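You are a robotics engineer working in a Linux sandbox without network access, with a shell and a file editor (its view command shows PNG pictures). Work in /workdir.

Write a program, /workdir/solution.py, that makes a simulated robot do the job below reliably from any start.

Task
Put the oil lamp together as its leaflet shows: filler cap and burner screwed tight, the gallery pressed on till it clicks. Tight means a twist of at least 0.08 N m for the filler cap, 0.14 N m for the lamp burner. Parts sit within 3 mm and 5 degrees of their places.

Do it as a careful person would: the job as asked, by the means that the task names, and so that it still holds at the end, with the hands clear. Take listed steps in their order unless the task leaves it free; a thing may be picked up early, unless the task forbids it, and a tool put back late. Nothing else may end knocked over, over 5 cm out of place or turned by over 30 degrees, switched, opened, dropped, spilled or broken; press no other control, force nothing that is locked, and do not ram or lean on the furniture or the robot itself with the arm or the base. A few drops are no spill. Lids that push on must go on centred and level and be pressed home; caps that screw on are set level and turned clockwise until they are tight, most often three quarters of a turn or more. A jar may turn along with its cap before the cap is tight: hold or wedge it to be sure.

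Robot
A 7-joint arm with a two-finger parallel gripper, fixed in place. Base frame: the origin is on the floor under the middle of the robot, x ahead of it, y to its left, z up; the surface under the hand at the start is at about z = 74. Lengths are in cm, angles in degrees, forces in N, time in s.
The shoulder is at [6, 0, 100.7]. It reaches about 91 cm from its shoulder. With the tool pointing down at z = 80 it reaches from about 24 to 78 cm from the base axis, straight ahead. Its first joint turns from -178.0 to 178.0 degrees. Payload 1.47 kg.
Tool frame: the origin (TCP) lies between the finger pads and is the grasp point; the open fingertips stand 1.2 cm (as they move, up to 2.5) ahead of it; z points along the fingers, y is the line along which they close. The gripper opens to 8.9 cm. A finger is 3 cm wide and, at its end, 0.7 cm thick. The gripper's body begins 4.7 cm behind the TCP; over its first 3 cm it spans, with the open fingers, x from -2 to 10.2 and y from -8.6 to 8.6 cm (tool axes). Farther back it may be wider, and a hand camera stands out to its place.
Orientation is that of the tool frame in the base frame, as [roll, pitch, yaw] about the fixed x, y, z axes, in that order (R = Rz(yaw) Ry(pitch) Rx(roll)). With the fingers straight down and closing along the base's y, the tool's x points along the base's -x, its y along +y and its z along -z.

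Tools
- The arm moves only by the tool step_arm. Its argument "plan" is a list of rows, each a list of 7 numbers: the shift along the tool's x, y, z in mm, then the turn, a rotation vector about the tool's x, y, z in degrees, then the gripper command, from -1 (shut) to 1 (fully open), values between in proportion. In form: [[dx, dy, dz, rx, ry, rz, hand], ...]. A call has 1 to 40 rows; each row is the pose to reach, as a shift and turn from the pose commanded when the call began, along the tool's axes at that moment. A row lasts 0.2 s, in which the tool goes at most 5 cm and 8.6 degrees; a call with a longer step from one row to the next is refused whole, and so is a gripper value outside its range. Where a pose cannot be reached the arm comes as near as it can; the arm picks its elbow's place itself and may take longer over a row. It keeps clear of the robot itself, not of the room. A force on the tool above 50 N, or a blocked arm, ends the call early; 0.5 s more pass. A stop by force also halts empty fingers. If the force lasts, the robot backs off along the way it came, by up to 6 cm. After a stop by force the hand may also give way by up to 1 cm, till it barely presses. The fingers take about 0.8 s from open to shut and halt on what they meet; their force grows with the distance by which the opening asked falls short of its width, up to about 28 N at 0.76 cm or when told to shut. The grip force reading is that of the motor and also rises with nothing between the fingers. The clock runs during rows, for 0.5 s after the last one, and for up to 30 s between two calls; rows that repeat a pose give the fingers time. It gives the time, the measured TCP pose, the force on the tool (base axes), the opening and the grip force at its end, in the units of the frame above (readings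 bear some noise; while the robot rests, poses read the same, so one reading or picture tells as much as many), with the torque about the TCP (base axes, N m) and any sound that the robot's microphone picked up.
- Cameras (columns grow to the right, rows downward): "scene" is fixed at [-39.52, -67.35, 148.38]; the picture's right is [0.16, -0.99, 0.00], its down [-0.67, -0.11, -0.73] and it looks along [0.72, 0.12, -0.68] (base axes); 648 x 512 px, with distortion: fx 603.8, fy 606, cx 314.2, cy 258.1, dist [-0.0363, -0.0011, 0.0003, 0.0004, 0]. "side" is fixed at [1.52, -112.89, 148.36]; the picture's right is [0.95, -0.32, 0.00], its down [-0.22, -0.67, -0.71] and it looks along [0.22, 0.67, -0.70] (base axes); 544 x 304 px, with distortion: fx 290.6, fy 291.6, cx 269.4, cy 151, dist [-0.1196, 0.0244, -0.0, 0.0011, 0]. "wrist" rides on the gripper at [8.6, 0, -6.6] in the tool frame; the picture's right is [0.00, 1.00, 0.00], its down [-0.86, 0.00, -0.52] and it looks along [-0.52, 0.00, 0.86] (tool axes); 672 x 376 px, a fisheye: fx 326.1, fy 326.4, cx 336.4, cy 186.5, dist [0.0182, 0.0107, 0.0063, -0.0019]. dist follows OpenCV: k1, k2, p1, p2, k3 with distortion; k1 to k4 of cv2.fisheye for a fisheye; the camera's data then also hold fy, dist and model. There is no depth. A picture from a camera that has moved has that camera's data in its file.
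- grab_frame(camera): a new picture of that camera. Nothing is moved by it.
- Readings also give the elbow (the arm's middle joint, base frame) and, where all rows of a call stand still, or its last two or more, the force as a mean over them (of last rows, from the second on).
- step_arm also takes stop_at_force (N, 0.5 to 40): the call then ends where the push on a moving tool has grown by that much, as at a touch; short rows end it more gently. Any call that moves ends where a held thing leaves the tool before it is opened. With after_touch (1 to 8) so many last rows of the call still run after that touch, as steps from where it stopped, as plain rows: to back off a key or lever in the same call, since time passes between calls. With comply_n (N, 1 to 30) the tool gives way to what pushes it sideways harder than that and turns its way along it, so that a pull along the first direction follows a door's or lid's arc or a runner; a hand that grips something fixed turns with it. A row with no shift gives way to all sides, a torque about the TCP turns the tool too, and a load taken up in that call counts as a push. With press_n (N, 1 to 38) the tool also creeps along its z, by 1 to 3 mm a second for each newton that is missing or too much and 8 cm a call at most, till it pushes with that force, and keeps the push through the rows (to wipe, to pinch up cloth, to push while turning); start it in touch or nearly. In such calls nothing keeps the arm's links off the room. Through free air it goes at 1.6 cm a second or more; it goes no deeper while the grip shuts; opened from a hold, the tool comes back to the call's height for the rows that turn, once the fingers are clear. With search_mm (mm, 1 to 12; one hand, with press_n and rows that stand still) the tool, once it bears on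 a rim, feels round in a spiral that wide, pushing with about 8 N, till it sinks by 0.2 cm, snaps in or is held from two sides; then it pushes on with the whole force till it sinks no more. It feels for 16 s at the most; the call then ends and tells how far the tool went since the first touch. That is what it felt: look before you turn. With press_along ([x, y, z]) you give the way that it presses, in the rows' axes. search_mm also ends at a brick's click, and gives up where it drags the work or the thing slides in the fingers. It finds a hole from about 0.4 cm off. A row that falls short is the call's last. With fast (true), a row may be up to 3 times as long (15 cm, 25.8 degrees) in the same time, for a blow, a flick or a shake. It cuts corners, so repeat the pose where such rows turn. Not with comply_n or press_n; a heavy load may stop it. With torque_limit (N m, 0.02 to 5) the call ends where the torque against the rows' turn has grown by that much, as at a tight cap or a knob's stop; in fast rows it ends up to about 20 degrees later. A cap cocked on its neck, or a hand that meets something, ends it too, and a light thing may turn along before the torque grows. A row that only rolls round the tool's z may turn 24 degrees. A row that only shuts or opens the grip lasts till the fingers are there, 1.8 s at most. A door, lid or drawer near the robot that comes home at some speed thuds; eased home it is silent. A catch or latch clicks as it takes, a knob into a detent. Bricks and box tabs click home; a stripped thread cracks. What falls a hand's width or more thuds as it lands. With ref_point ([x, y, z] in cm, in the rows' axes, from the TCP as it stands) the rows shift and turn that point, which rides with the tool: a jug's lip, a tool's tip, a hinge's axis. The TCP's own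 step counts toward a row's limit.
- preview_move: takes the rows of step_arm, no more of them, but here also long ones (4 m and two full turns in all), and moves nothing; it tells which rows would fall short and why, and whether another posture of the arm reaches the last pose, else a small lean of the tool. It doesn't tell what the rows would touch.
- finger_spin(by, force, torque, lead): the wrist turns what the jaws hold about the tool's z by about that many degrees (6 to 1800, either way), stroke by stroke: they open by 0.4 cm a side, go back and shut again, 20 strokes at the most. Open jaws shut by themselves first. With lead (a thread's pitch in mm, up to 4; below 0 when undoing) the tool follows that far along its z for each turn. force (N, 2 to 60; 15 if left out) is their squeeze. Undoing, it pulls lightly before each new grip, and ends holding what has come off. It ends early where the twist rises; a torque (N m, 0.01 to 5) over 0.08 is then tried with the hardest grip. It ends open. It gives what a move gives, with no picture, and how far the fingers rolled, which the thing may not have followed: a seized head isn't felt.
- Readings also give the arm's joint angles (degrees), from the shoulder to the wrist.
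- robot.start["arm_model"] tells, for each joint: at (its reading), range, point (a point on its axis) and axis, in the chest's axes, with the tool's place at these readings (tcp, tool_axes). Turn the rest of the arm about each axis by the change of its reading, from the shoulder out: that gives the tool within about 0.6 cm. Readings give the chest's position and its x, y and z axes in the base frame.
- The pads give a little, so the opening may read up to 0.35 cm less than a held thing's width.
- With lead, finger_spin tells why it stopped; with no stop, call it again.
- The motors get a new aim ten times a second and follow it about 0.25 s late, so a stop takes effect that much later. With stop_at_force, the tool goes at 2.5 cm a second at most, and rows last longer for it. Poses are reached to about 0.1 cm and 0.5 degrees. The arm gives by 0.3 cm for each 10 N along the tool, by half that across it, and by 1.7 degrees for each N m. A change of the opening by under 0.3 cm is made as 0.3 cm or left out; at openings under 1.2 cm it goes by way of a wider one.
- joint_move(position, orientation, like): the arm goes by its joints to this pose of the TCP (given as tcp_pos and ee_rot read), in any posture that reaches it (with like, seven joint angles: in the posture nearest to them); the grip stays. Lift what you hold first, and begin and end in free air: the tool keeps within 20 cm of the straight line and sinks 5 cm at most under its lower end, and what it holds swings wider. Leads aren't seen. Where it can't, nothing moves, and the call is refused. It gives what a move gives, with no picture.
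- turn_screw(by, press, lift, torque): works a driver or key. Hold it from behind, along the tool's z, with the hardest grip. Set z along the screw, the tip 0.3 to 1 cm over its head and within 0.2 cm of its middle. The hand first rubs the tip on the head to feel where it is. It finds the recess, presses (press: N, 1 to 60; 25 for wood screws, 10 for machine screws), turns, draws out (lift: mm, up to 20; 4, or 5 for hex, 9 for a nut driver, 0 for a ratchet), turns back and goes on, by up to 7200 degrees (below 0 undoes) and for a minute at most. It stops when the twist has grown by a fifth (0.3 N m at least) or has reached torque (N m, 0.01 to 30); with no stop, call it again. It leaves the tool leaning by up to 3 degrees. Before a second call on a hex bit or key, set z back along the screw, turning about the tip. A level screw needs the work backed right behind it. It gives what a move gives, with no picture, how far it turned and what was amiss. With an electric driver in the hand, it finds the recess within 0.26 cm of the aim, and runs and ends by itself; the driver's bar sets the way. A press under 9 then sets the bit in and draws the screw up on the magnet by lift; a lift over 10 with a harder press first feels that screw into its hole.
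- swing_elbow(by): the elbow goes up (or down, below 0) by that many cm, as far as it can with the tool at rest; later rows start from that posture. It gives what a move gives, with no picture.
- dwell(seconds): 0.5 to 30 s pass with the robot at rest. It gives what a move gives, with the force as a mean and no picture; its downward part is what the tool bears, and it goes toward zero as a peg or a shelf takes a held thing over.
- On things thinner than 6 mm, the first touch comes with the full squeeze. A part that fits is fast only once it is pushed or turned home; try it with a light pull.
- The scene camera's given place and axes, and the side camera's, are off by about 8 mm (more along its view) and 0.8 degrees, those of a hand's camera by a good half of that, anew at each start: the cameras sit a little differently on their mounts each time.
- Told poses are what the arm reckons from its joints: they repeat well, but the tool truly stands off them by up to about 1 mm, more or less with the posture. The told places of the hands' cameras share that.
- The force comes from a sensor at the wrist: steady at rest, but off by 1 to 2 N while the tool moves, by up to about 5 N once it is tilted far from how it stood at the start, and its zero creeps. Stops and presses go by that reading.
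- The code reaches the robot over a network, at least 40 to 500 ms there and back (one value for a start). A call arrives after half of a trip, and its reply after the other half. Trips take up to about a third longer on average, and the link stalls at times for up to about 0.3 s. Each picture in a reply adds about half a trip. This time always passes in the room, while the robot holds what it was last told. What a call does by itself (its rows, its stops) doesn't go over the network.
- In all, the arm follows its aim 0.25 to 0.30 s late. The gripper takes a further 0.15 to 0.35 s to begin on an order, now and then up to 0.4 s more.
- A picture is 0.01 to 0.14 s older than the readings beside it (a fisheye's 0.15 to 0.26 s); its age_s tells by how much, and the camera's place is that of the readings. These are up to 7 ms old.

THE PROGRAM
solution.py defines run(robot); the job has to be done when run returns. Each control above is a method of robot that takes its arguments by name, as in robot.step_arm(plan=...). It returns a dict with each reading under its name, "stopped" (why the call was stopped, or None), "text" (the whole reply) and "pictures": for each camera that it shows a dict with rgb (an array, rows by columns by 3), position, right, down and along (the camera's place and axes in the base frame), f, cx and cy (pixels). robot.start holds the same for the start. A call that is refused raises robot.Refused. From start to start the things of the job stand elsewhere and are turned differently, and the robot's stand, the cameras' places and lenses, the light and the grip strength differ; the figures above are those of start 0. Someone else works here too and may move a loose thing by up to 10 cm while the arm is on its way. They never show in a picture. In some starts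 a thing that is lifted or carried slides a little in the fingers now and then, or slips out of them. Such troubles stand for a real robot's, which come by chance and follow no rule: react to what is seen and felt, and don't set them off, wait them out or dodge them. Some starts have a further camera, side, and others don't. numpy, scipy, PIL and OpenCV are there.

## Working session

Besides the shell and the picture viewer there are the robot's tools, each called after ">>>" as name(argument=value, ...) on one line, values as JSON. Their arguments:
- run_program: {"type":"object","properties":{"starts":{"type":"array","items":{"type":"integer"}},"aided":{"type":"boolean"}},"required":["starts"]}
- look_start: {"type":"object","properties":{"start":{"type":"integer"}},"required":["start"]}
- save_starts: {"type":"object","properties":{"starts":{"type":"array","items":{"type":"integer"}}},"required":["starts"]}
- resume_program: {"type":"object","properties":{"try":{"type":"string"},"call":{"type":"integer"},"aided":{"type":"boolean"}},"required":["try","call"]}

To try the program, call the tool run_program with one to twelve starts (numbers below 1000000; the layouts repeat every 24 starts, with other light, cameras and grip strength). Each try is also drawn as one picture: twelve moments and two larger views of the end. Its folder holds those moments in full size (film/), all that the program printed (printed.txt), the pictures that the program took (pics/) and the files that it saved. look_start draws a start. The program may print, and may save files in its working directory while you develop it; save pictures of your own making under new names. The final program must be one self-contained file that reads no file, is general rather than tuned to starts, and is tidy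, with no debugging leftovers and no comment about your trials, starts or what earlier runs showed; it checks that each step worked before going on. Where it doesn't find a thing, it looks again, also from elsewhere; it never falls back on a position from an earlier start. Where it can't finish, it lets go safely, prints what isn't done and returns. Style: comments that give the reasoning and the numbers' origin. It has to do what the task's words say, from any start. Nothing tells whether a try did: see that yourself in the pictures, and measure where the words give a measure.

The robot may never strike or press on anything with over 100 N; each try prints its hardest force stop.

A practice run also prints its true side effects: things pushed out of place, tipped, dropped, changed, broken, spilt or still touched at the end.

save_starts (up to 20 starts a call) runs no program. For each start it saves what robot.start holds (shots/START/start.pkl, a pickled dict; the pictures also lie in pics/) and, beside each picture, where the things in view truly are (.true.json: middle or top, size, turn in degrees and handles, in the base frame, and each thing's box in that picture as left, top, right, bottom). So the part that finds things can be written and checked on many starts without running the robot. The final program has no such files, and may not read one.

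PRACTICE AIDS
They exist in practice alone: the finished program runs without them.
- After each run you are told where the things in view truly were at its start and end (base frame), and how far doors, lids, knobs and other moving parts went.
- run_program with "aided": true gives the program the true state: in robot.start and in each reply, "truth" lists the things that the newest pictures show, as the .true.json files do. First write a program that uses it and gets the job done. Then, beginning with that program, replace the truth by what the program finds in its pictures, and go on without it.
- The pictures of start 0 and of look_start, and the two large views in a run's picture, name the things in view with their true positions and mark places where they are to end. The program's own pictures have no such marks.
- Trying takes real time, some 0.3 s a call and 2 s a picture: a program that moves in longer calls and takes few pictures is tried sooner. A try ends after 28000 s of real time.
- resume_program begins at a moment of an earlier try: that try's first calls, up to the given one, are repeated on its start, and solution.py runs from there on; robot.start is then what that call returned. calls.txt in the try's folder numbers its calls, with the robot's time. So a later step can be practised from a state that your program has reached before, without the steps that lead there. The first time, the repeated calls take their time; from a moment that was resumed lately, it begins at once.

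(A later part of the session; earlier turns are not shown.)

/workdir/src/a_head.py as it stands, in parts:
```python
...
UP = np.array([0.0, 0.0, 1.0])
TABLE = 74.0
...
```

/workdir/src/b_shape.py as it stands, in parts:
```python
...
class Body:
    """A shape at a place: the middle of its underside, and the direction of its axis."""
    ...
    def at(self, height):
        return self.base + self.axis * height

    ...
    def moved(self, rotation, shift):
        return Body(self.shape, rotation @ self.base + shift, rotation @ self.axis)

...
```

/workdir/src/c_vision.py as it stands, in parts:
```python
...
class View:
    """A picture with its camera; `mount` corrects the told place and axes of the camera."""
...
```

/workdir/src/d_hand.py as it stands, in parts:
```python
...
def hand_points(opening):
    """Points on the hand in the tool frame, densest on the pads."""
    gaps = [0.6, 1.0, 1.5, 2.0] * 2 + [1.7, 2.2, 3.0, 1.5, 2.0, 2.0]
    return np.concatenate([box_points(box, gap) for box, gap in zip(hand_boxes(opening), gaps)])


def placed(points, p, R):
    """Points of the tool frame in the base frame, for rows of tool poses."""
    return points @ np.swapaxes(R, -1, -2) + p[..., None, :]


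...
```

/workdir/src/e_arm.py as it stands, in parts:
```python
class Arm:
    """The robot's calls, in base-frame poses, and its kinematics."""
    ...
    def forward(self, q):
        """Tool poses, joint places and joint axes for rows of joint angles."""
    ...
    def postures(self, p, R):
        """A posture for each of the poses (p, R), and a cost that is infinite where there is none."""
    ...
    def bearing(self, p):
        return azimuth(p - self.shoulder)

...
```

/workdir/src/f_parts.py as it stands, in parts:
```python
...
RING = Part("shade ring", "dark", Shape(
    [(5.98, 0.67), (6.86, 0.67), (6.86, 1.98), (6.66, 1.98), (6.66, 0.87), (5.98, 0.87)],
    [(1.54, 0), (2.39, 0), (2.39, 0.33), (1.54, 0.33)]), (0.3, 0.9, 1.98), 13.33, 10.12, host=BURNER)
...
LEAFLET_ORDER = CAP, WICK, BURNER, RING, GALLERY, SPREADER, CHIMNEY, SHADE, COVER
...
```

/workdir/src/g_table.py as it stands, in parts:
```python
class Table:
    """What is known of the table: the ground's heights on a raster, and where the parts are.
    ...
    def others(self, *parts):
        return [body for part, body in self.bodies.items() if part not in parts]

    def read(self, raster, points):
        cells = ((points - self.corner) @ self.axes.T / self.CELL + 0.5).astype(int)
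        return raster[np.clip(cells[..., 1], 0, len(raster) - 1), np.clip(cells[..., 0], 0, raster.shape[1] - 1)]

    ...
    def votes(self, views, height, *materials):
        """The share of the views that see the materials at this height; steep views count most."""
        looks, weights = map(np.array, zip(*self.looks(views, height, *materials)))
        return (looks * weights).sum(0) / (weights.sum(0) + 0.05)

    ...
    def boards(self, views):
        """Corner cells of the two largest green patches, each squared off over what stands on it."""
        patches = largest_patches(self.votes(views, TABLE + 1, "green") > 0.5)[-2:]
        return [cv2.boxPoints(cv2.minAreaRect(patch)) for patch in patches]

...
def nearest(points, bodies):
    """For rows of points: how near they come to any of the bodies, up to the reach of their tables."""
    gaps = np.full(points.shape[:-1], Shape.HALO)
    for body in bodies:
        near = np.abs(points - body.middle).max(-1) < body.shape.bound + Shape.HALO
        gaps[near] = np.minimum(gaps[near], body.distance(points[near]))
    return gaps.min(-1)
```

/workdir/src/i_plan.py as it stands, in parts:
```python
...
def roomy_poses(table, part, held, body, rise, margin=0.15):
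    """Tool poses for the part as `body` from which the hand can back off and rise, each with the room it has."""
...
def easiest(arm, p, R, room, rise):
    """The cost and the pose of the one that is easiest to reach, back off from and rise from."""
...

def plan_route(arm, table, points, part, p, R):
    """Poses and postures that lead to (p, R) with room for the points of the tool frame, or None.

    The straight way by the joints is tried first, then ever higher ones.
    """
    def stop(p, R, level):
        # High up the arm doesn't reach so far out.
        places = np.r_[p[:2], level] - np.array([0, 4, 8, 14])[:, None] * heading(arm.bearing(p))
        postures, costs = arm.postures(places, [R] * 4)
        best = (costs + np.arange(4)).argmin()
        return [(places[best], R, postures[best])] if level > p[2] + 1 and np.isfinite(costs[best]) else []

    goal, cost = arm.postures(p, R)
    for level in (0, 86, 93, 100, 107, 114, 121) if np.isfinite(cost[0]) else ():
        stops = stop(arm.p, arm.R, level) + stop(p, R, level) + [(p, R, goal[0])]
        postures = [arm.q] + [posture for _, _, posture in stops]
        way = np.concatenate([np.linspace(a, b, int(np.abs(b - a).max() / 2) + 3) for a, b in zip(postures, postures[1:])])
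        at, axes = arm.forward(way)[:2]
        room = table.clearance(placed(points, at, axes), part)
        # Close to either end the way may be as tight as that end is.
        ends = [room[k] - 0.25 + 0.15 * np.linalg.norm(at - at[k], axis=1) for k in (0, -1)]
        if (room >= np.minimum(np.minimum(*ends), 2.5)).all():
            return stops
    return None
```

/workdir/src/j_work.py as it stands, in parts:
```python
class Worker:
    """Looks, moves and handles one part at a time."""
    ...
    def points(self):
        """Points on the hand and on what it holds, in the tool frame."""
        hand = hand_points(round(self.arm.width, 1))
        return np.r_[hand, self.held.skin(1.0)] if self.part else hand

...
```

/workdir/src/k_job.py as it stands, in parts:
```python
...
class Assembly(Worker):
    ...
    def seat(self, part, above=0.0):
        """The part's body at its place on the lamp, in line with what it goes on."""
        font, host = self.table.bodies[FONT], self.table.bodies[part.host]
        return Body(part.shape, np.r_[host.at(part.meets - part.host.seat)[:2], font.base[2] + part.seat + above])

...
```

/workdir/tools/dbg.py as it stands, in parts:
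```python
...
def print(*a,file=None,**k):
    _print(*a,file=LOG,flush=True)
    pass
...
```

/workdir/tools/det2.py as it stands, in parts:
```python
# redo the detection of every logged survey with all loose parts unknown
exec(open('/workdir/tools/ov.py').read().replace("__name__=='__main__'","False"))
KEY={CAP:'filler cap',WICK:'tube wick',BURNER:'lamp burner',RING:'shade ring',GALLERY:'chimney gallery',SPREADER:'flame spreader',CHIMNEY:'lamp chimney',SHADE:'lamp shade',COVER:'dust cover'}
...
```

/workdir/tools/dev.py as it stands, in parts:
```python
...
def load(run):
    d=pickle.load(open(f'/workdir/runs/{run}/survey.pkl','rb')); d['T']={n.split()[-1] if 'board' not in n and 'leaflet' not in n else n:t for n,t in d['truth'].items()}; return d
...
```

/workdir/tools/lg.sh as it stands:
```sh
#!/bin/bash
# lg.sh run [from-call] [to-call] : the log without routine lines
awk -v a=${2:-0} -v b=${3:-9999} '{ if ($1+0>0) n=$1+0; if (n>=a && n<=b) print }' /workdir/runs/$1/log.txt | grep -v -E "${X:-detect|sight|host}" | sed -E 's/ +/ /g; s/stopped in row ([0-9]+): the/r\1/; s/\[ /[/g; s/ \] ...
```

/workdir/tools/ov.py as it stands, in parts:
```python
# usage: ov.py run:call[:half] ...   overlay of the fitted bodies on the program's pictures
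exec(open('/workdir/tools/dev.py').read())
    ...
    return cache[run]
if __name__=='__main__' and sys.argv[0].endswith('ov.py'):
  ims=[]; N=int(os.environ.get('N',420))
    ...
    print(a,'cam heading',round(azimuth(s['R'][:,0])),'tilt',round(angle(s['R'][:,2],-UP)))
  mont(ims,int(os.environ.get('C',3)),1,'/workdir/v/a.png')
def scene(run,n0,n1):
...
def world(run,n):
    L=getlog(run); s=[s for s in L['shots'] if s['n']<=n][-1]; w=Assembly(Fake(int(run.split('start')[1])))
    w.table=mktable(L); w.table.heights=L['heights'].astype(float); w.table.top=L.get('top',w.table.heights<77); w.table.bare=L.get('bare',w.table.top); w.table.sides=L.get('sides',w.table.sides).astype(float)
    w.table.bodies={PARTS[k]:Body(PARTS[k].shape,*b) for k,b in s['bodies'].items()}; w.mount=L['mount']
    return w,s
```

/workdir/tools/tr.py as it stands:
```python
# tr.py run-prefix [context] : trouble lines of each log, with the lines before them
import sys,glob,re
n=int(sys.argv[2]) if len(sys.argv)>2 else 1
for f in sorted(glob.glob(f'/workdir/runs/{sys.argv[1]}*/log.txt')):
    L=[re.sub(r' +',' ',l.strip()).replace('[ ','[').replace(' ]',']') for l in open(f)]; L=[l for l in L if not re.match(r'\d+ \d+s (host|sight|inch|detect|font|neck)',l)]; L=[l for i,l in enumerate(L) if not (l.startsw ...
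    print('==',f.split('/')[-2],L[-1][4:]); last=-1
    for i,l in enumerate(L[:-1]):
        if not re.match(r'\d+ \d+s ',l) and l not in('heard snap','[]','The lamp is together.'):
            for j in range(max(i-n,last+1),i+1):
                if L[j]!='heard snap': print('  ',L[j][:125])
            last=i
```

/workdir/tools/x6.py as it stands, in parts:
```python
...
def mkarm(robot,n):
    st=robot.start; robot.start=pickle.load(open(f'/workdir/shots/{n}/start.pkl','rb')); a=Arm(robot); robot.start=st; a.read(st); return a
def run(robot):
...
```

>>> run_program(starts=[101,96,113,114,117,118,102,105], aided=true)

```text
start 101: the program ran to its end; ended at 1210 s after 749 calls; force stops 0; side effects: none; picture: runs/035_start101/film.png
truly, at the start (base frame, cm): lamp font middle [68.4, -5.4, 80.8], turned -62.0 degrees; tube wick middle [54.3, 29.2, 77.0], turned 96.0 degrees; shade ring middle [70.8, 25.0, 75.9], turned -90.0 degrees; flame spreader middle [60.9, 20.8, 76.7], turned 91.0 degrees; lamp chimney middle [55.3, -29.6, 82.2], turned -163.0 degrees; lamp shade middle [51.0, -44.3, 79.1], turned 135.0 degrees; dust cover middle [67.9, -39.1, 76.4], turned -40.0 degrees; filler cap middle [76.5, 12.6, 75.9], turned 137.0 degrees; lamp burner middle [52.1, 14.4, 77.1], turned -63.0 degrees; chimney gallery middle [66.8, 13.8, 76.5], turned -13.0 degrees
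truly, at the end (base frame, cm): lamp font middle [68.4, -5.4, 80.8], turned -63.0 degrees; tube wick middle [68.4, -5.5, 85.8], turned 40.0 degrees; shade ring middle [68.5, -5.4, 85.1], turned -149.0 degrees; flame spreader middle [68.4, -5.4, 87.7], turned 73.0 degrees; lamp chimney middle [68.5, -5.4, 93.3], turned 177.0 degrees; lamp shade middle [68.5, -5.4, 89.6], turned 174.0 degrees; dust cover middle [68.6, -5.5, 101.2], turned -10.0 degrees; lamp burner middle [68.4, -5.4, 85.0], turned -27.0 degrees; chimney gallery middle [68.4, -5.4, 86.1], turned -28.0 degrees

start 96: the program ran to its end; ended at 747 s after 417 calls; force stops 0; side effects: none; picture: runs/035_start96/film.png
truly, at the start (base frame, cm): lamp font middle [40.2, -46.8, 80.8], turned -34.0 degrees; tube wick middle [45.9, -22.8, 75.1], turned -125.0 degrees; shade ring middle [68.7, -25.3, 75.9], turned -124.0 degrees; flame spreader middle [65.4, -36.7, 76.7], turned -100.0 degrees; lamp chimney middle [5.1, -50.5, 76.5], turned 70.0 degrees; lamp shade middle [26.5, -74.7, 79.5], turned -84.0 degrees; dust cover middle [24.2, -56.3, 76.4], turned -75.0 degrees; filler cap middle [62.5, -16.0, 75.9], turned 90.0 degrees; lamp burner middle [52.4, -29.9, 77.3], turned 43.0 degrees; chimney gallery middle [57.6, -34.7, 76.5], turned -124.0 degrees; burner board middle [61.9, -27.4, 75.3], turned -124.0 degrees
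truly, at the end (base frame, cm): lamp font middle [40.3, -46.8, 80.8], turned -33.0 degrees; tube wick middle [40.3, -46.8, 85.8], turned 178.0 degrees; shade ring middle [40.3, -46.7, 85.1], turned -154.0 degrees; flame spreader middle [40.3, -46.8, 87.7], turned -110.0 degrees; lamp chimney middle [40.3, -46.8, 93.3], turned 145.0 degrees; lamp shade middle [40.4, -46.7, 89.6], turned -75.0 degrees; dust cover middle [40.4, -46.9, 101.2], turned -57.0 degrees; lamp burner middle [40.3, -46.8, 85.0], turned 31.0 degrees; chimney gallery middle [40.3, -46.8, 86.1], turned -154.0 degrees

start 113: the program ran to its end; ended at 889 s after 425 calls; force stops 0; side effects: none; picture: runs/035_start113/film.png
truly, at the start (base frame, cm): lamp font middle [64.4, -6.0, 80.8], turned -99.0 degrees; tube wick middle [52.8, 22.4, 77.0], turned -94.0 degrees; shade ring middle [70.1, 23.9, 75.9], turned 110.0 degrees; flame spreader middle [69.9, 12.1, 76.7], turned 102.0 degrees; lamp chimney middle [62.1, -43.1, 82.2], turned -3.0 degrees; lamp shade middle [71.9, -31.1, 79.5], turned -114.0 degrees; dust cover middle [52.4, -37.1, 76.4], turned -150.0 degrees; filler cap middle [50.8, 35.7, 75.1], turned -157.0 degrees; lamp burner middle [54.4, 12.7, 77.3], turned -95.0 degrees; chimney gallery middle [63.3, 10.4, 76.5], turned -95.0 degrees
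truly, at the end (base frame, cm): lamp font middle [64.4, -6.0, 80.8], turned -99.0 degrees; tube wick middle [64.4, -6.1, 85.8], turned -119.0 degrees; shade ring middle [64.5, -6.0, 85.1], turned 86.0 degrees; flame spreader middle [64.5, -6.0, 87.7], turned 95.0 degrees; lamp chimney middle [64.5, -6.0, 93.3], turned 37.0 degrees; lamp shade middle [64.4, -5.9, 89.5], turned -87.0 degrees; dust cover middle [64.5, -6.1, 101.2], turned -104.0 degrees; filler cap middle [63.7, -10.7, 83.1], turned 137.0 degrees; lamp burner middle [64.4, -6.0, 85.0], turned -117.0 degrees; chimney gallery middle [64.4, -6.0, 86.1], turned -84.0 degrees; burner board middle [63.4, 19.0, 75.3], turned -95.0 degrees

start 114: the program ran to its end; ended at 1224 s after 552 calls; force stops 0; side effects: none; picture: runs/035_start114/film.png
truly, at the start (base frame, cm): lamp font middle [43.9, -59.5, 80.8], turned 136.0 degrees; tube wick middle [58.0, -22.6, 77.0], turned 114.0 degrees; shade ring middle [68.5, -32.7, 75.9], turned 110.0 degrees; flame spreader middle [60.1, -48.1, 76.7], turned -6.0 degrees; lamp chimney middle [5.9, -67.3, 82.2], turned -159.0 degrees; lamp shade middle [18.1, -79.0, 79.5], turned -26.0 degrees; dust cover middle [11.7, -61.6, 76.4], turned 40.0 degrees; filler cap middle [52.4, -15.8, 74.9], turned -120.0 degrees; lamp burner middle [40.7, -30.4, 77.1], turned 79.0 degrees; chimney gallery middle [50.6, -41.4, 76.5], turned -135.0 degrees; shade board middle [17.5, -71.6, 74.5], turned -139.0 degrees
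truly, at the end (base frame, cm): lamp font middle [42.0, -56.7, 80.8], turned 134.0 degrees; tube wick middle [42.0, -56.7, 85.8], turned 76.0 degrees; shade ring middle [42.0, -56.7, 85.1], turned 85.0 degrees; flame spreader middle [42.0, -56.7, 87.7], turned -19.0 degrees; lamp chimney middle [42.0, -56.7, 93.3], turned -127.0 degrees; lamp shade middle [42.0, -56.7, 89.6], turned -11.0 degrees; dust cover middle [42.1, -56.7, 101.2], turned 68.0 degrees; filler cap middle [38.8, -53.3, 83.1], turned -69.0 degrees; lamp burner middle [42.0, -56.7, 85.0], turned 162.0 degrees; chimney gallery middle [42.0, -56.7, 86.1], turned -156.0 degrees; burner board middle [56.2, -35.0, 75.3], turned -135.0 degrees

start 117: the program ran to its end; ended at 1041 s after 570 calls; force stops 0; side effects: none; picture: runs/035_start117/film.png
truly, at the start (base frame, cm): lamp font middle [35.3, -53.9, 80.8], turned -139.0 degrees; tube wick middle [60.4, -44.5, 77.0], turned 24.0 degrees; shade ring middle [67.5, -32.3, 75.9], turned 3.0 degrees; flame spreader middle [56.9, -40.3, 76.7], turned 102.0 degrees; lamp chimney middle [6.2, -71.2, 82.2], turned -128.0 degrees; lamp shade middle [26.1, -71.4, 79.5], turned -107.0 degrees; dust cover middle [11.0, -64.0, 76.4], turned -26.0 degrees; filler cap middle [42.5, -28.1, 74.9], turned 113.0 degrees; lamp burner middle [47.9, -35.3, 77.3], turned 128.0 degrees; chimney gallery middle [50.6, -45.4, 76.5], turned -147.0 degrees; shade board middle [18.1, -73.3, 74.5], turned -137.0 degrees
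truly, at the end (base frame, cm): lamp font middle [35.2, -53.9, 80.8], turned -139.0 degrees; tube wick middle [35.3, -53.9, 85.8], turned 11.0 degrees; shade ring middle [35.2, -53.9, 85.1], turned -59.0 degrees; flame spreader middle [35.2, -53.9, 87.7], turned 75.0 degrees; lamp chimney middle [35.3, -54.0, 93.3], turned -105.0 degrees; lamp shade middle [35.3, -53.9, 89.5], turned -102.0 degrees; dust cover middle [35.3, -53.9, 101.2], turned -1.0 degrees; filler cap middle [31.7, -57.0, 83.1], turned 111.0 degrees; lamp burner middle [35.2, -53.9, 85.0], turned 116.0 degrees; chimney gallery middle [35.2, -53.9, 86.1], turned 155.0 degrees

start 118: the program ran to its end; ended at 650 s after 328 calls; force stops 0; side effects: none; picture: runs/035_start118/film.png
truly, at the start (base frame, cm): lamp font middle [68.7, -4.3, 80.8], turned 65.0 degrees; tube wick middle [58.2, 21.5, 77.0], turned 4.0 degrees; shade ring middle [63.0, 33.8, 75.9], turned 151.0 degrees; flame spreader middle [73.0, 14.9, 76.7], turned -66.0 degrees; lamp chimney middle [57.6, -41.1, 82.2], turned 58.0 degrees; lamp shade middle [71.6, -35.8, 79.5], turned 70.0 degrees; dust cover middle [53.2, -28.4, 76.4], turned 36.0 degrees; filler cap middle [48.7, 20.1, 74.9], turned -130.0 degrees; lamp burner middle [56.6, 12.5, 77.3], turned -90.0 degrees; chimney gallery middle [65.6, 11.1, 76.5], turned -90.0 degrees
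truly, at the end (base frame, cm): lamp font middle [68.6, -4.3, 80.8], turned 66.0 degrees; tube wick middle [39.4, -37.4, 76.0], turned 61.0 degrees; shade ring middle [63.0, 33.8, 75.9], turned 151.0 degrees; flame spreader middle [73.0, 14.9, 76.7], turned -66.0 degrees; lamp chimney middle [57.6, -41.1, 82.2], turned 58.0 degrees; lamp shade middle [71.6, -35.8, 79.5], turned 70.0 degrees; dust cover middle [53.2, -28.4, 76.4], turned 36.0 degrees; filler cap middle [70.5, 0.0, 83.1], turned 39.0 degrees; lamp burner middle [56.6, 12.5, 77.3], turned -90.0 degrees; chimney gallery middle [65.6, 11.1, 76.5], turned -90.0 degrees; shade board middle [64.0, -29.6, 74.5], turned -96.0 degrees

start 102: the program ran to its end; ended at 811 s after 474 calls; force stops 0; side effects: none; picture: runs/035_start102/film.png
truly, at the start (base frame, cm): lamp font middle [65.7, -19.0, 80.8], turned 75.0 degrees; tube wick middle [66.6, 3.3, 77.0], turned -95.0 degrees; shade ring middle [70.1, 19.1, 75.8], turned 128.0 degrees; flame spreader middle [72.6, -2.3, 76.7], turned -7.0 degrees; lamp chimney middle [54.1, -58.1, 82.2], turned -23.0 degrees; lamp shade middle [70.1, -52.2, 79.5], turned 24.0 degrees; dust cover middle [53.8, -49.6, 76.4], turned -111.0 degrees; filler cap middle [70.7, 4.5, 75.9], turned -177.0 degrees; lamp burner middle [53.1, 18.0, 77.1], turned 70.0 degrees; chimney gallery middle [53.5, 0.8, 76.5], turned -126.0 degrees; burner board middle [65.2, 4.3, 75.3], turned -90.0 degrees
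truly, at the end (base frame, cm): lamp font middle [65.6, -19.0, 80.8], turned 76.0 degrees; tube wick middle [65.7, -19.0, 85.8], turned -135.0 degrees; shade ring middle [65.6, -19.0, 85.1], turned 89.0 degrees; flame spreader middle [65.6, -19.0, 87.7], turned -18.0 degrees; lamp chimney middle [65.6, -19.0, 93.3], turned 23.0 degrees; lamp shade middle [65.6, -18.9, 89.5], turned 50.0 degrees; dust cover middle [65.6, -19.0, 101.2], turned -81.0 degrees; lamp burner middle [65.6, -19.0, 85.0], turned -42.0 degrees; chimney gallery middle [65.6, -19.0, 86.1], turned -142.0 degrees; burner board middle [65.2, 4.3, 75.3], turned -90.0 degrees

start 105: the program ran to its end; ended at 1266 s after 681 calls; force stops 0; side effects: none; picture: runs/035_start105/film.png
truly, at the start (base frame, cm): lamp font middle [69.1, -15.1, 80.8], turned 6.0 degrees; tube wick middle [57.8, 9.1, 77.0], turned 145.0 degrees; shade ring middle [67.7, 23.5, 75.9], turned -16.0 degrees; flame spreader middle [56.1, 23.4, 75.8], turned 6.0 degrees; lamp chimney middle [59.6, -53.0, 82.2], turned -119.0 degrees; lamp shade middle [70.5, -34.0, 79.5], turned -173.0 degrees; dust cover middle [51.6, -39.9, 76.4], turned 99.0 degrees; filler cap middle [76.7, 6.8, 75.9], turned 117.0 degrees; lamp burner middle [56.5, 0.2, 77.3], turned -171.0 degrees; chimney gallery middle [53.3, 17.3, 76.5], turned -39.0 degrees; burner board middle [64.7, 9.4, 75.3], turned -93.0 degrees
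truly, at the end (base frame, cm): lamp font middle [69.1, -15.1, 80.8], turned 7.0 degrees; tube wick middle [69.2, -15.1, 85.8], turned 120.0 degrees; shade ring middle [69.2, -15.1, 85.1], turned -108.0 degrees; flame spreader middle [69.1, -15.1, 87.7], turned 120.0 degrees; lamp chimney middle [69.2, -15.2, 93.3], turned -93.0 degrees; lamp shade middle [69.3, -15.2, 89.6], turned 166.0 degrees; dust cover middle [69.1, -15.2, 101.2], turned 127.0 degrees; filler cap middle [73.8, -14.6, 83.1], turned 119.0 degrees; lamp burner middle [69.1, -15.1, 85.0], turned -157.0 degrees; chimney gallery middle [69.1, -15.1, 86.1], turned -76.0 degrees; burner board middle [64.7, 9.4, 75.3], turned -93.0 degrees
```

```bash
cd /workdir; sed -i "s/if not re.match(r'\\\\d+ \\\\d+s (host|sight|inch|detect|font|neck)',l)\]/if not re.match(r'\\\\d+ \\\\d+s (host|sight|inch|detect|font|neck)',l)]; L=[l for i,l in enumerate(L) if not (l.startswith('stopped') and 'press gallery' in L[i-1]) and not l.startswith('jm ')]/" tools/tr.py; python3 tools/tr.py 035 2
```

```text
== 035_start101 748 calls 160 pics 1604 s real 219 cpu
   51 96s hover cap e[0.05 0.02 -0.] tilt 0/0 0.31
   53 100s blocked cap [0.15 0.07 -1.42] [0.2 0. 0.6] stopped in row 7: the force on the tool changed by as much as was asked; t
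   filler cap: the fingers met something on their way to it
   101 168s hover cap e[-0.08 0.02 -0.] tilt 0/0 0.31
   103 172s blocked cap [0.07 -0.08 -1.46] [-0.2 -0.1 0.9] stopped in row 7: the force on the tool changed by as much as was ask
   filler cap: the fingers met something on their way to it
   152 241s hover cap e[-0.02 0.02 0.] tilt 0/0 0.31
   154 245s blocked cap [0.09 -0.11 -1.45] [-0.7 0.3 1.4] stopped in row 8: the force on the tool changed by as much as was aske
   filler cap: the fingers met something on their way to it
   403 646s lower ring e[-0.16 0.05 -0.35] tilt 0/2 2.54 [-0.2 0.3 -0.9] stopped in row 6: the force on
   404 653s ease ring e[-0.15 0.07 -1.03] tilt 1/7 -0.74 [-0.1 1.6 2.6]
   shade ring: it has gone past its place
   465 737s grip ring 0.43
   467 739s held ring e[-0.06 0.03 -0.08] tilt 1/1 T[-0.06 0.02 0.08] 0.33 [0. -0.05 0.28] 0.46
   shade ring: no free way for the hand
   675 1102s hover cover e[-0.01 0.09 -0.] tilt 0/0 0.41
   678 1107s grip cover 1.37
   stopped 679 stopped in row 5: the held thing left the tool; the commanded pose is now the measured one
   dust cover: it slipped out of the fingers
== 035_start102 474 calls 91 pics 1226 s real 186 cpu
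   231 400s hover ring e[-0.01 0.03 -0.01] tilt 11/11 0.25
   234 406s grip ring 0.48
   stopped 235 stopped in row 5: the held thing left the tool; the commanded pose is now the measured one
   shade ring: it slipped out of the fingers
== 035_start105 680 calls 142 pics 1728 s real 252 cpu
   217 419s hover ring e[-0.1 -0.02 -0.04] tilt 13/13 0.36
   220 425s grip ring 0.36
   stopped 221 stopped in row 5: the held thing left the tool; the commanded pose is now the measured one
   shade ring: it slipped out of the fingers
   284 551s grip ring 0.32
   286 553s held ring e[-0.03 -0.15 -0.16] tilt 12/12 T[-0.11 0.04 0.19] 0.31 [-0.15 -0.05 0.26] 0.65
   shade ring: no free way for the hand
   288 556s held ring e[-0.01 -0.15 -0.1] tilt 12/12 T[-0.11 0.06 0.13] 0.31 [0.01 -0.03 -0.] 0.87
   shade ring: no free way for the hand
   552 1025s held shade e[-0. -0.03 -0.02] tilt 0/1 T[-0.02 0.03 0.01] 0.28 [0. -0.01 0.] 0.04
   554 1028s lower shade e[-0.01 -0. 0.] tilt 0/0 0.93 [0.6 2.5 -0.6] stopped in row 4: the force on
   shade: it doesn't go onto its place
== 035_start113 425 calls 75 pics 1269 s real 150 cpu
   305 627s press gallery 16 [0.06 -0.05 -0.09] 4.09 [-2.3 0.1 16.]
   stopped 306 stopped in row 6: the held thing left the tool; the commanded pose is now the measured one
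== 035_start114 552 calls 103 pics 1640 s real 283 cpu
== 035_start117 570 calls 112 pics 1457 s real 230 cpu
   285 528s sits ring e[0.08 -0.17 -1.29] tilt 0/15 0.12 [0.01 -0.01 1.2] 0.10 1
   296 546s sits ring e[-0.01 -0.12 -1.35] tilt 1/15 0.15 [-0. -0. 1.14] 0.58 3
   shade ring: it doesn't sit in its place
   380 690s grip gallery 5.08
   382 692s held gallery e[-0.05 0.05 0.01] tilt 1/0 T[-0.07 -0.01 -0.03] 0.36 [-0.01 -0.05 -0.] 0.71
   heard thud
   gallery: it slipped out of the fingers
== 035_start118 328 calls 70 pics 912 s real 177 cpu
   220 429s sits cap e[0.02 -0.1 -0.05] tilt 0/0 0.23 [0.02 -0. -0.05] 0.41 1
   220 429s plan wick True -20.00 [0.62 0. 4.18] 20.00
   wick: no free way for the hand
   307 619s grip wick 2.24
   309 620s held wick e[0.09 0.13 -0.05] tilt 0/1 T[-0.12 -0.06 0.1] 0.35 [0.03 -0.04 -0.01] 0.41
   wick: no free way for the hand
   311 623s held wick e[0.1 0.14 -0.07] tilt 1/1 T[-0.12 -0.06 0.12] 0.36 [-0.03 -0.01 0.01] 0.23
   wick: no free way for the hand
   313 626s held wick e[0.04 0.15 -0.04] tilt 1/1 T[-0.13 -0.01 0.09] 0.36 [-0.02 0.04 0.] 0.02
   wick: no free way for the hand
   315 629s held wick e[0.03 0.09 0.04] tilt 0/1 T[-0.1 -0.01 -0.] 0.38 [0.04 -0.04 -0.02] 0.19
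   wick: no free way for the hand
   317 632s held wick e[0.06 0.05 -0.03] tilt 0/1 T[-0.04 -0.05 0.05] 0.38 [-0.02 0.04 0.] 0.24
   wick: no free way for the hand
   319 635s held wick e[0.03 0.05 0.02] tilt 0/1 T[-0.06 -0.02 -0.] 0.39 [0.07 -0. -0.03] 0.35
   324 643s held wick e[-0.03 0.02 0.05] tilt 1/1 T[-0.05 0. -0.03] 0.32 [-0.04 0.03 0.01] 0.59
   Not done: wick, burner, shade ring, gallery, flame spreader, chimney, shade, dust cover
== 035_start96 416 calls 73 pics 1142 s real 162 cpu
```

```bash
cd /workdir; export OMP_NUM_THREADS=1 OPENBLAS_NUM_THREADS=1; cat > tools/mp.py <<'E'
# mp.py run:call ... : the map with the parts beside that call's picture
exec(open('/workdir/tools/ov.py').read().replace("__name__=='__main__'","False"))
def mapim(w,s):
    t=w.table; im=cv2.applyColorMap(np.clip((t.heights-74)**0.5*50,0,255).astype(np.uint8),cv2.COLORMAP_VIRIDIS); im[t.sides<0]=90
    im=cv2.resize(im,None,fx=2,fy=2,interpolation=cv2.INTER_NEAREST)
    px=lambda p:tuple(map(int,(p-t.corner)@t.axes.T/0.2))
    for k,b in t.bodies.items(): cv2.circle(im,px(b.middle),int(b.shape.radius/0.2),(0,0,255),1)
    for q in placed(hand_points(round(s['w'],1)),s['p'],s['R'])[::3]: cv2.circle(im,px(q),0,(255,255,255),1)
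    return im[:376]
if __name__=='__main__' and sys.argv[0].endswith('mp.py'):
    ims=[]
    for a in sys.argv[1:]:
        r,n=a.split(':'); w,s=world(r,int(n)); ims.append(np.hstack([mapim(w,s),s['pic']['rgb'][:,:,::-1]]))
    cv2.imwrite('/workdir/v/a.png',np.vstack(ims))
E
python3 tools/mp.py 035_start118:309 035_start101:51 035_start101:467 035_start105:286; W=120 tools/lg.sh 035_start118 220 312
```

```text
220 429s sits cap e[0.02 -0.1 -0.05] tilt 0/0 0.23 [0.02 -0. -0.05] 0.41 1
220 429s plan wick True -20.00 [0.62 0. 4.18] 20.00
wick: no free way for the hand
275 537s inspect ring e[-45.37 -68.58 5.96] tilt 90/11 0.02
287 561s inspect ring e[-45.73 -86.61 0.49] tilt 9/11 0.03
300 587s inspect ring e[2.25 -24.38 5.96] tilt 90/11 0.01
300 587s plan wick True -20.00 [0.62 0. 4.18] 20.00
304 613s hover wick e[0.09 0.14 -0.01] tilt 0/0 0.44
307 619s grip wick 2.24
309 620s held wick e[0.09 0.13 -0.05] tilt 0/1 T[-0.12 -0.06 0.1] 0.35 [0.03 -0.04 -0.01] 0.41
wick: no free way for the hand
311 623s held wick e[0.1 0.14 -0.07] tilt 1/1 T[-0.12 -0.06 0.12] 0.36 [-0.03 -0.01 0.01] 0.23
wick: no free way for the hand
```

View /workdir/v/a.png

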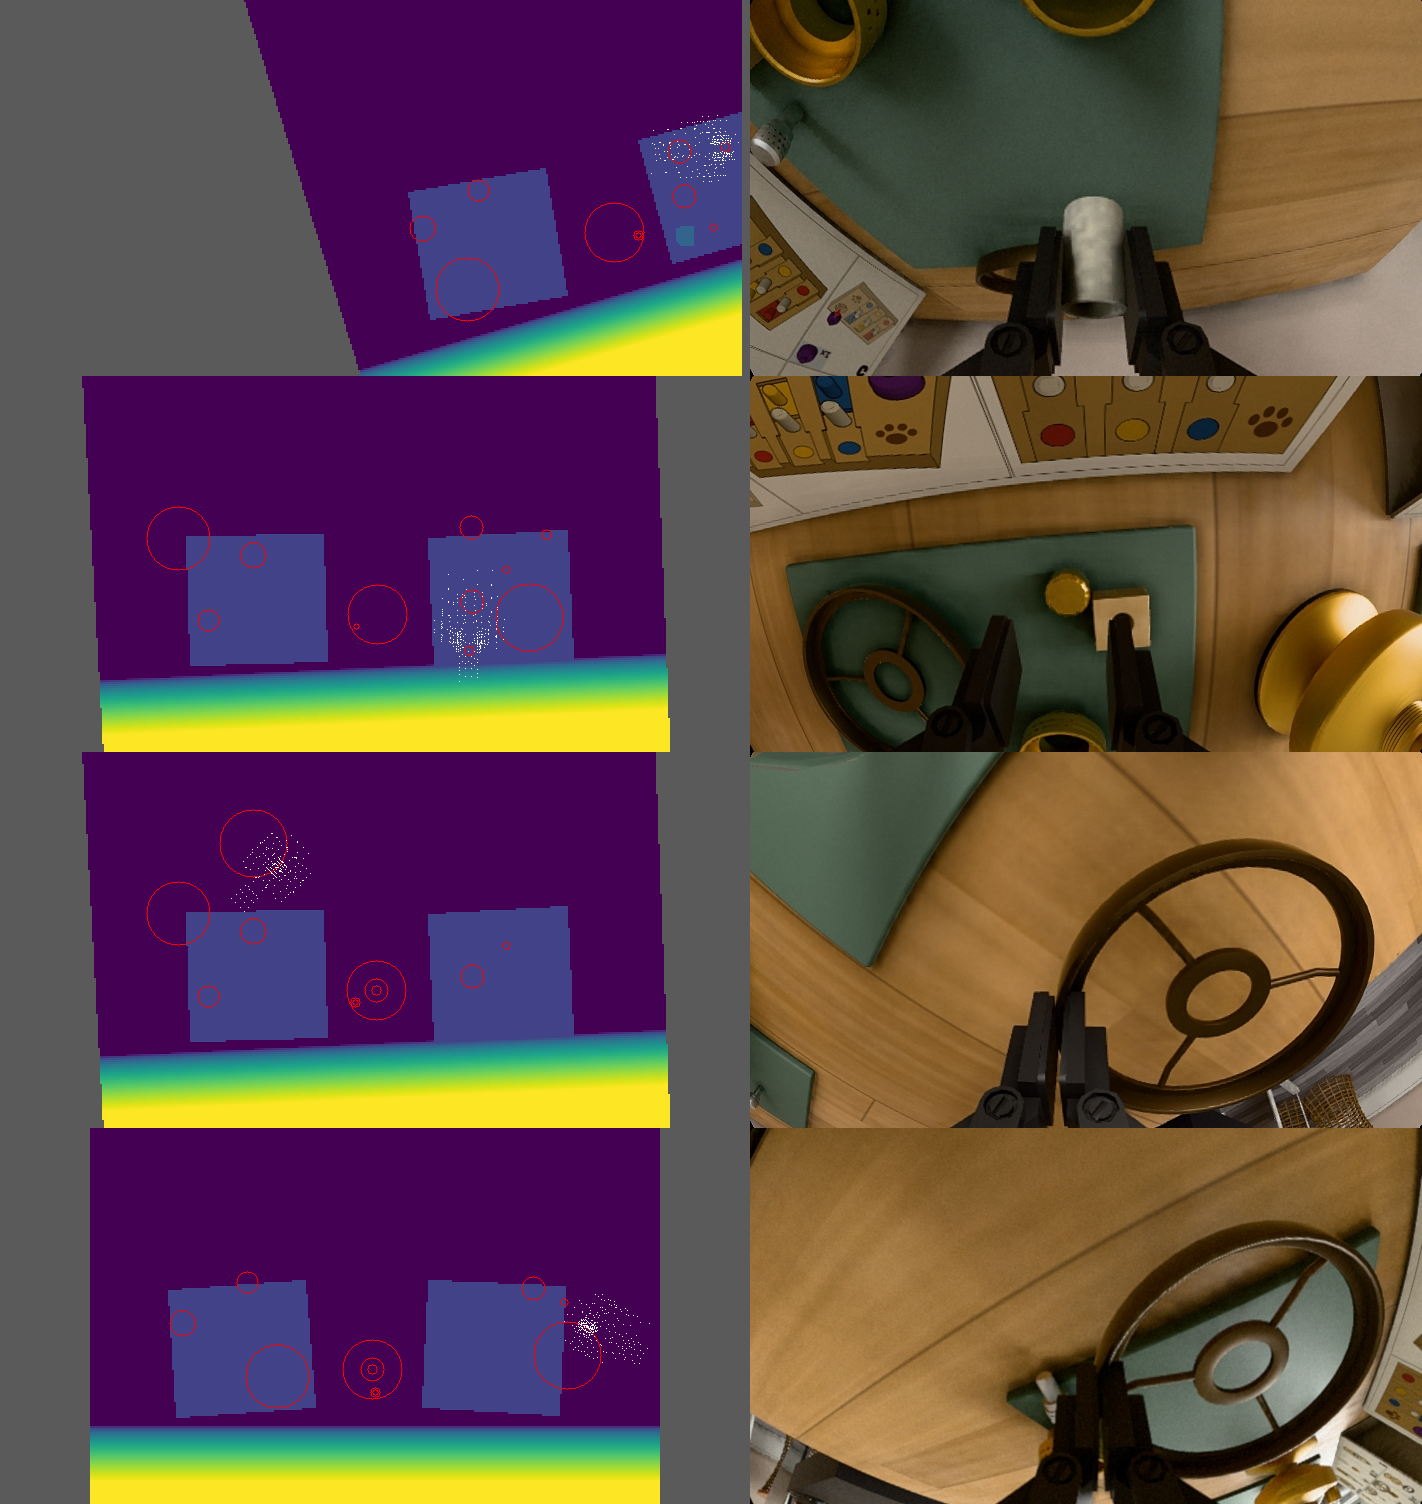

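```bash
cd /workdir; export OMP_NUM_THREADS=1 OPENBLAS_NUM_THREADS=1; ls runs/035_start118/pics | head -5; cat > /tmp/r6.py <<'E'
exec(open('/workdir/tools/ov.py').read().replace("__name__=='__main__'","False"))
np.set_printoptions(precision=2,suppress=True,linewidth=200)
for r,n in (('035_start101',467),('035_start105',286)):
    w,s=world(r,n); a=w.arm; t=w.table; w.lamp+=list(LEAFLET_ORDER[:3])
    a.p,a.R=s['p'],s['R']; a.q=a.postures(a.p,a.R)[0][0]; a.width=s['w']
    m=[m for m in s['marks'] if m[0]=='held'][0]; w.part=RING; w.held=Body(RING.shape,m[2],m[3]).moved(a.R.T,-a.R.T@a.p)
    rise=w.rise(RING); c,p,R=easiest(a,*roomy_poses(t,RING,w.held,w.seat(RING),rise,-0.35),rise); p=p+UP*rise
    goal=a.postures(p,R)[0][0]; print(r,a.p,a.q,'->',p,goal,plan_route(a,t,w.points(),RING,p,R) is not None)
    for level in (0,93,107):
        def stop(p,R): 
            P=np.r_[p[:2],max(level,p[2])]; return a.postures(P,R)[0][0]
        ps=[a.q,stop(a.p,a.R),stop(p,R),goal]; way=np.concatenate([np.linspace(x,y,k) for x,y,k in zip(ps,ps[1:],(2,12,2))]); at,ax=a.forward(way)[:2]; P=placed(w.points(),at,ax)
        print(level,'parts',nearest(P,t.others(RING)),'\n  ground',(P[...,2]-t.read(t.heights,P)).min(-1),'\n  sides',t.read(t.sides,P).min(-1))
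E
python3 /tmp/r6.py
```

```text
000_scene.json
000_scene.png
000_side.json
000_side.png
000_wrist.json
035_start101 [ 42.86 -24.03  81.76] [-33.19   8.45   0.   134.02   0.29  37.78  15.68] -> [68.5   1.25 92.86] [ 1.24 32.03 -0.01 79.38 -0.31 68.13  1.34] False
0 parts [ 2.44  2.44  2.44 -0.28  0.76 -1.05 -2.1  -1.53  0.76  3.96  2.12 -0.12  0.31  1.24  1.24  1.24] 
  ground [ 3.79  3.79  3.79  4.79  5.45  6.43  6.84  7.87  8.9   9.93 10.95 12.63 13.98 14.97 14.97 14.97] 
  sides [26.64 26.64 26.64 27.22 27.91 29.3  30.75 32.62 34.81 37.38 40.06 42.84 46.22 44.72 44.72 44.72]
93 parts [2.44 4.   4.   4.   2.95 1.18 1.32 1.4  1.75 4.   4.   2.72 1.74 1.4  1.4  1.24] 
  ground [ 3.79 15.03 15.03 15.45 15.43 15.64 15.18 15.25 15.25 15.17 15.02 15.44 15.48 15.11 15.11 14.97] 
  sides [26.64 26.64 26.64 27.23 28.28 29.69 31.12 32.94 35.16 37.47 40.12 42.84 46.25 44.72 44.72 44.72]
107 parts [2.44 4.   4.   4.   4.   4.   4.   4.   4.   4.   4.   4.   4.   4.   4.   1.24] 
  ground [ 3.79 29.03 29.03 29.67 29.84 30.18 29.8  29.92 29.91 29.78 29.53 29.82 29.69 29.11 29.11 14.97] 
  sides [26.64 26.64 26.64 27.22 28.23 29.33 31.06 32.94 34.84 37.41 40.09 42.84 46.22 44.72 44.72 44.72]
035_start105 [61.   27.98 81.71] [ 30.8   44.15  -0.48  77.11 -10.7   67.09 -22.53] -> [70.93 -8.67 92.87] [-7.4  40.41 -0.02 65.61 -0.59 74.32  7.74] False
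0 parts [3.96 3.96 3.96 3.96 4.   4.   4.   4.   4.   4.   2.16 0.16 0.28 1.24 1.24 1.24] 
  ground [ 3.62  3.62  3.62  3.97  4.87  5.92  6.97  7.97  8.97  9.97 10.96 12.45 13.58 14.97 14.97 14.97] 
  sides [ 1.7   1.7   1.7   4.9   8.5  12.5  16.5  20.5  24.91 29.3  33.31 37.31 40.91 44.09 44.09 44.09]
93 parts [3.96 4.   4.   4.   4.   4.   4.   4.   4.   4.   3.59 2.32 1.44 1.36 1.36 1.24] 
  ground [ 3.62 14.91 14.91 14.25 14.19 14.19 14.21 14.2  14.18 14.16 14.15 14.62 14.72 15.1  15.1  14.97] 
  sides [ 1.7   1.7   1.7   5.3   8.5  12.5  16.5  20.5  24.91 28.91 33.31 37.31 40.91 44.09 44.09 44.09]
107 parts [3.96 4.   4.   4.   4.   4.   4.   4.   4.   4.   4.   4.   4.   4.   4.   1.24] 
  ground [ 3.62 28.63 28.63 27.99 27.88 27.91 27.91 27.88 27.84 27.8  27.77 28.23 28.3  28.65 28.65 14.97] 
  sides [ 1.7   2.1   2.1   5.3   8.9  12.5  16.5  20.5  24.91 29.3  33.31 37.31 40.91 44.09 44.09 44.09]
```

>>> save_starts(starts=[118])

```text
shots/118: start.pkl, pics/000_scene.true.json, pics/000_wrist.true.json, pics/000_side.true.json
```

```bash
cd /workdir; export OMP_NUM_THREADS=1 OPENBLAS_NUM_THREADS=1; cat > /tmp/r6.py <<'E'
exec(open('/workdir/tools/ov.py').read().replace("__name__=='__main__'","False"))
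np.set_printoptions(precision=2,suppress=True,linewidth=200)
src=open('/workdir/src/i_plan.py').read(); src=src[src.index('def plan_route'):].replace("        if (room >=","        m=room-np.minimum(np.minimum(*ends), 2.5); k=m.argmin(); print(level,[s[0] for s in stops[:-1]],k,len(m),at[k],room[k],m[k],room[[0,-1]],room[max(k-3,0):k+4])\n        if (room >="); exec(src)
for r,n in (('035_start101',467),('035_start105',286)):
    w,s=world(r,n); a=w.arm; t=w.table; w.lamp+=list(LEAFLET_ORDER[:3])
    a.p,a.R=s['p'],s['R']; a.q=a.postures(a.p,a.R)[0][0]; a.width=s['w']
    m=[m for m in s['marks'] if m[0]=='held'][0]; w.part=RING; w.held=Body(RING.shape,m[2],m[3]).moved(a.R.T,-a.R.T@a.p)
    rise=w.rise(RING); c,p,R=easiest(a,*roomy_poses(t,RING,w.held,w.seat(RING),rise,-0.35),rise); p=p+UP*rise
    print(r,a.p,'->',p); plan_route(a,t,w.points(),RING,p,R)
import pickle
for n in list(range(44))+[118]:
    f=f'/workdir/shots/{n}/start.pkl'
    if not os.path.exists(f): continue
    class Rb: start=pickle.load(open(f,'rb'))
    w=Worker(Rb); T={}
    for g in glob.glob(f'/workdir/shots/{n}/pics/*.true.json'):
        j=json.load(open(g)); T.update({x['name']:x for x in (j if isinstance(j,list) else j.get('things',[]))})
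    fb=w.arm.bearing(np.array(T['lamp font']['centre'])) if 'lamp font' in T else np.nan
    print(n,len(Rb.start['pictures']),f"hand {w.arm.bearing(w.arm.p)-fb:.0f} est {w.bearing-fb:.0f}",end='; ')
E
python3 /tmp/r6.py
```

```text
035_start101 [ 42.86 -24.03  81.76] -> [68.5   1.25 92.86]
0 [] 11 30 [ 55.21 -18.    85.96] -2.23543381690979 -4.73543381690979 [2.44 1.24] [-1.13 -1.85 -1.99 -2.24 -1.93 -1.78 -0.96]
86 [array([ 42.86, -24.03,  86.  ])] 17 35 [ 55.31 -17.6   89.22] -1.6799999475479126 -4.179999947547913 [2.44 1.24] [-0.54 -1.12 -1.6  -1.68 -1.57 -0.96 -0.28]
93 [array([ 42.86, -24.03,  93.  ])] 19 38 [ 51.62 -19.85  93.95] 1.1606894731521606 -1.3393105268478394 [2.44 1.24] [3.54 2.4  1.5  1.16 1.2  1.28 1.32]
100 [array([ 42.86, -24.03, 100.  ]), array([ 68.5 ,   1.25, 100.  ])] 2 53 [ 43.26 -24.29  83.77] 2.352870464324951 -0.14640366329440502 [2.44 1.24] [2.44 2.32 2.35 2.76 3.46 4.  ]
107 [array([ 42.86, -24.03, 107.  ]), array([ 68.5 ,   1.25, 107.  ])] 2 70 [ 43.46 -24.42  83.83] 2.2659213542938232 -0.23407864570617676 [2.44 1.24] [2.44 2.28 2.27 2.69 3.47 4.  ]
114 [array([ 42.86, -24.03, 114.  ]), array([ 64.5 ,   1.18, 114.  ])] 2 74 [ 43.65 -24.54  83.77] 2.12565279006958 -0.3743472099304199 [2.44 1.24] [2.44 2.2  2.13 2.55 3.34 4.  ]
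121 [array([ 42.86, -24.03, 121.  ]), array([ 54.5 ,   0.98, 121.  ])] 2 77 [ 43.85 -24.67  83.67] 2.023857593536377 -0.47614240646362305 [2.44 1.24] [2.44 2.16 2.02 2.41 3.11 3.97]
035_start105 [61.   27.98 81.71] -> [70.93 -8.67 92.87]
0 [] 17 22 [70.93 -1.17 90.64] 0.11999999731779099 -2.045310259165186 [1.7  1.24] [3.96 2.68 0.89 0.12 0.52 0.25 0.72]
86 [array([61.  , 27.98, 86.  ])] 22 27 [70.82 -1.13 91.47] 0.9199999570846558 -1.2219999900247425 [1.7  1.24] [3.96 2.85 1.37 0.92 1.12 0.68 0.92]
93 [array([61.  , 27.98, 93.  ])] 6 32 [61.27 28.1  89.21] 1.7001953125 -0.7998046875 [1.7  1.24] [1.7 1.7 1.7 1.7 1.7 1.7 1.7]
100 [array([ 61.  ,  27.98, 100.  ]), array([ 70.93,  -8.67, 100.  ])] 6 47 [61.88 28.36 88.96] 1.2998046875 -1.2001953125 [1.7  1.24] [1.3 1.3 1.3 1.3 1.3 1.3 1.3]
107 [array([ 57.43,  26.17, 107.  ]), array([ 66.96,  -8.14, 107.  ])] 5 53 [61.2  28.03 88.78] 1.7001953125 -0.7998046875 [1.7  1.24] [1.7 1.7 1.7 1.7 1.7 1.7 1.7]
114 [array([ 53.87,  24.35, 114.  ]), array([ 63.  ,  -7.61, 114.  ])] 5 61 [61.08 27.98 89.24] 1.7001953125 -0.7998046875 [1.7  1.24] [1.7 1.7 1.7 1.7 1.7 1.7 1.7]
121 [array([ 48.52,  21.63, 121.  ]), array([ 57.05,  -6.81, 121.  ])] 5 72 [60.87 27.93 89.43] 1.7001953125 -0.7998046875 [1.7  1.24] [1.7 1.7 1.7 1.7 1.7 1.7 1.7]
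0 3 hand -20 est 2; 1 3 hand 39 est -1; 2 3 hand 33 est -4; 3 3 hand -42 est -1; 4 3 hand -11 est -33; 5 3 hand -23 est -0; 6 3 hand -16 est -4; 7 3 hand 5 est -0; 8 3 hand -10 est -36; 9 3 hand 42 est -2; 10 3 hand 12 est -5; 11 3 hand 33 est -2; 12 3 hand -17 est -1; 13 3 hand -29 est 1; 14 3 hand -14 est -3; 15 3 hand -44 est -2; 16 3 hand 35 est -6; 17 3 hand -32 est -2; 18 3 hand -5 est -2; 19 3 hand 38 est -2; 20 3 hand 19 est 1; 21 3 hand 6 est -0; 22 3 hand 23 est 1; 23 3 hand -16 est -2; 24 3 hand -38 est 3; 25 3 hand 11 est -2; 26 3 hand -40 est -1; 27 3 hand -12 est 2; 28 3 hand -41 est 2; 29 3 hand -14 est -2; 30 3 hand 14 est -4; 31 3 hand 40 est 2; 32 3 hand 7 est -0; 33 3 hand -52 est -4; 34 3 hand -40 est -2; 35 3 hand -48 est -3; 36 3 hand 37 est -5; 37 3 hand 9 est -0; 38 3 hand -10 est -34; 39 3 hand 19 est -1; 40 3 hand -17 est -43; 41 3 hand 13 est -1; 42 3 hand 39 est -3; 43 3 hand -35 est -2; 118 3 hand -7 est -41; 
```

```bash
cd /workdir; export OMP_NUM_THREADS=1 OPENBLAS_NUM_THREADS=1; cat > /tmp/r7.py <<'E'
exec(open('/workdir/tools/ov.py').read().replace("__name__=='__main__'","False"))
rows=[]
for n in (4,8,38,40,118):
    class Rb: start=pickle.load(open(f'/workdir/shots/{n}/start.pkl','rb'))
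    a=Arm(Rb); t=Table(a.shoulder,a.bearing(a.p)); V=[View(p) for k,p in Rb.start['pictures'].items() if k!='wrist']
    ims=[cv2.cvtColor((np.clip(x,0,1)*255).astype(np.uint8),cv2.COLOR_GRAY2BGR) for x in [t.votes([v],TABLE+1,'green') for v in V]+[t.votes(V,TABLE+1,'green')]]
    for c in t.boards(V): cv2.polylines(ims[-1],[c.astype(np.int32)],True,(0,0,255),1)
    ims+=[cv2.resize(Rb.start['pictures'][k]['rgb'][:,:,::-1],(w_,250)) for k,w_ in (('scene',316),('side',447))]
    rows.append(np.hstack(ims))
cv2.imwrite('/workdir/v/a.png',np.vstack(rows))
E
python3 /tmp/r7.py
```

```text
(no output)
```

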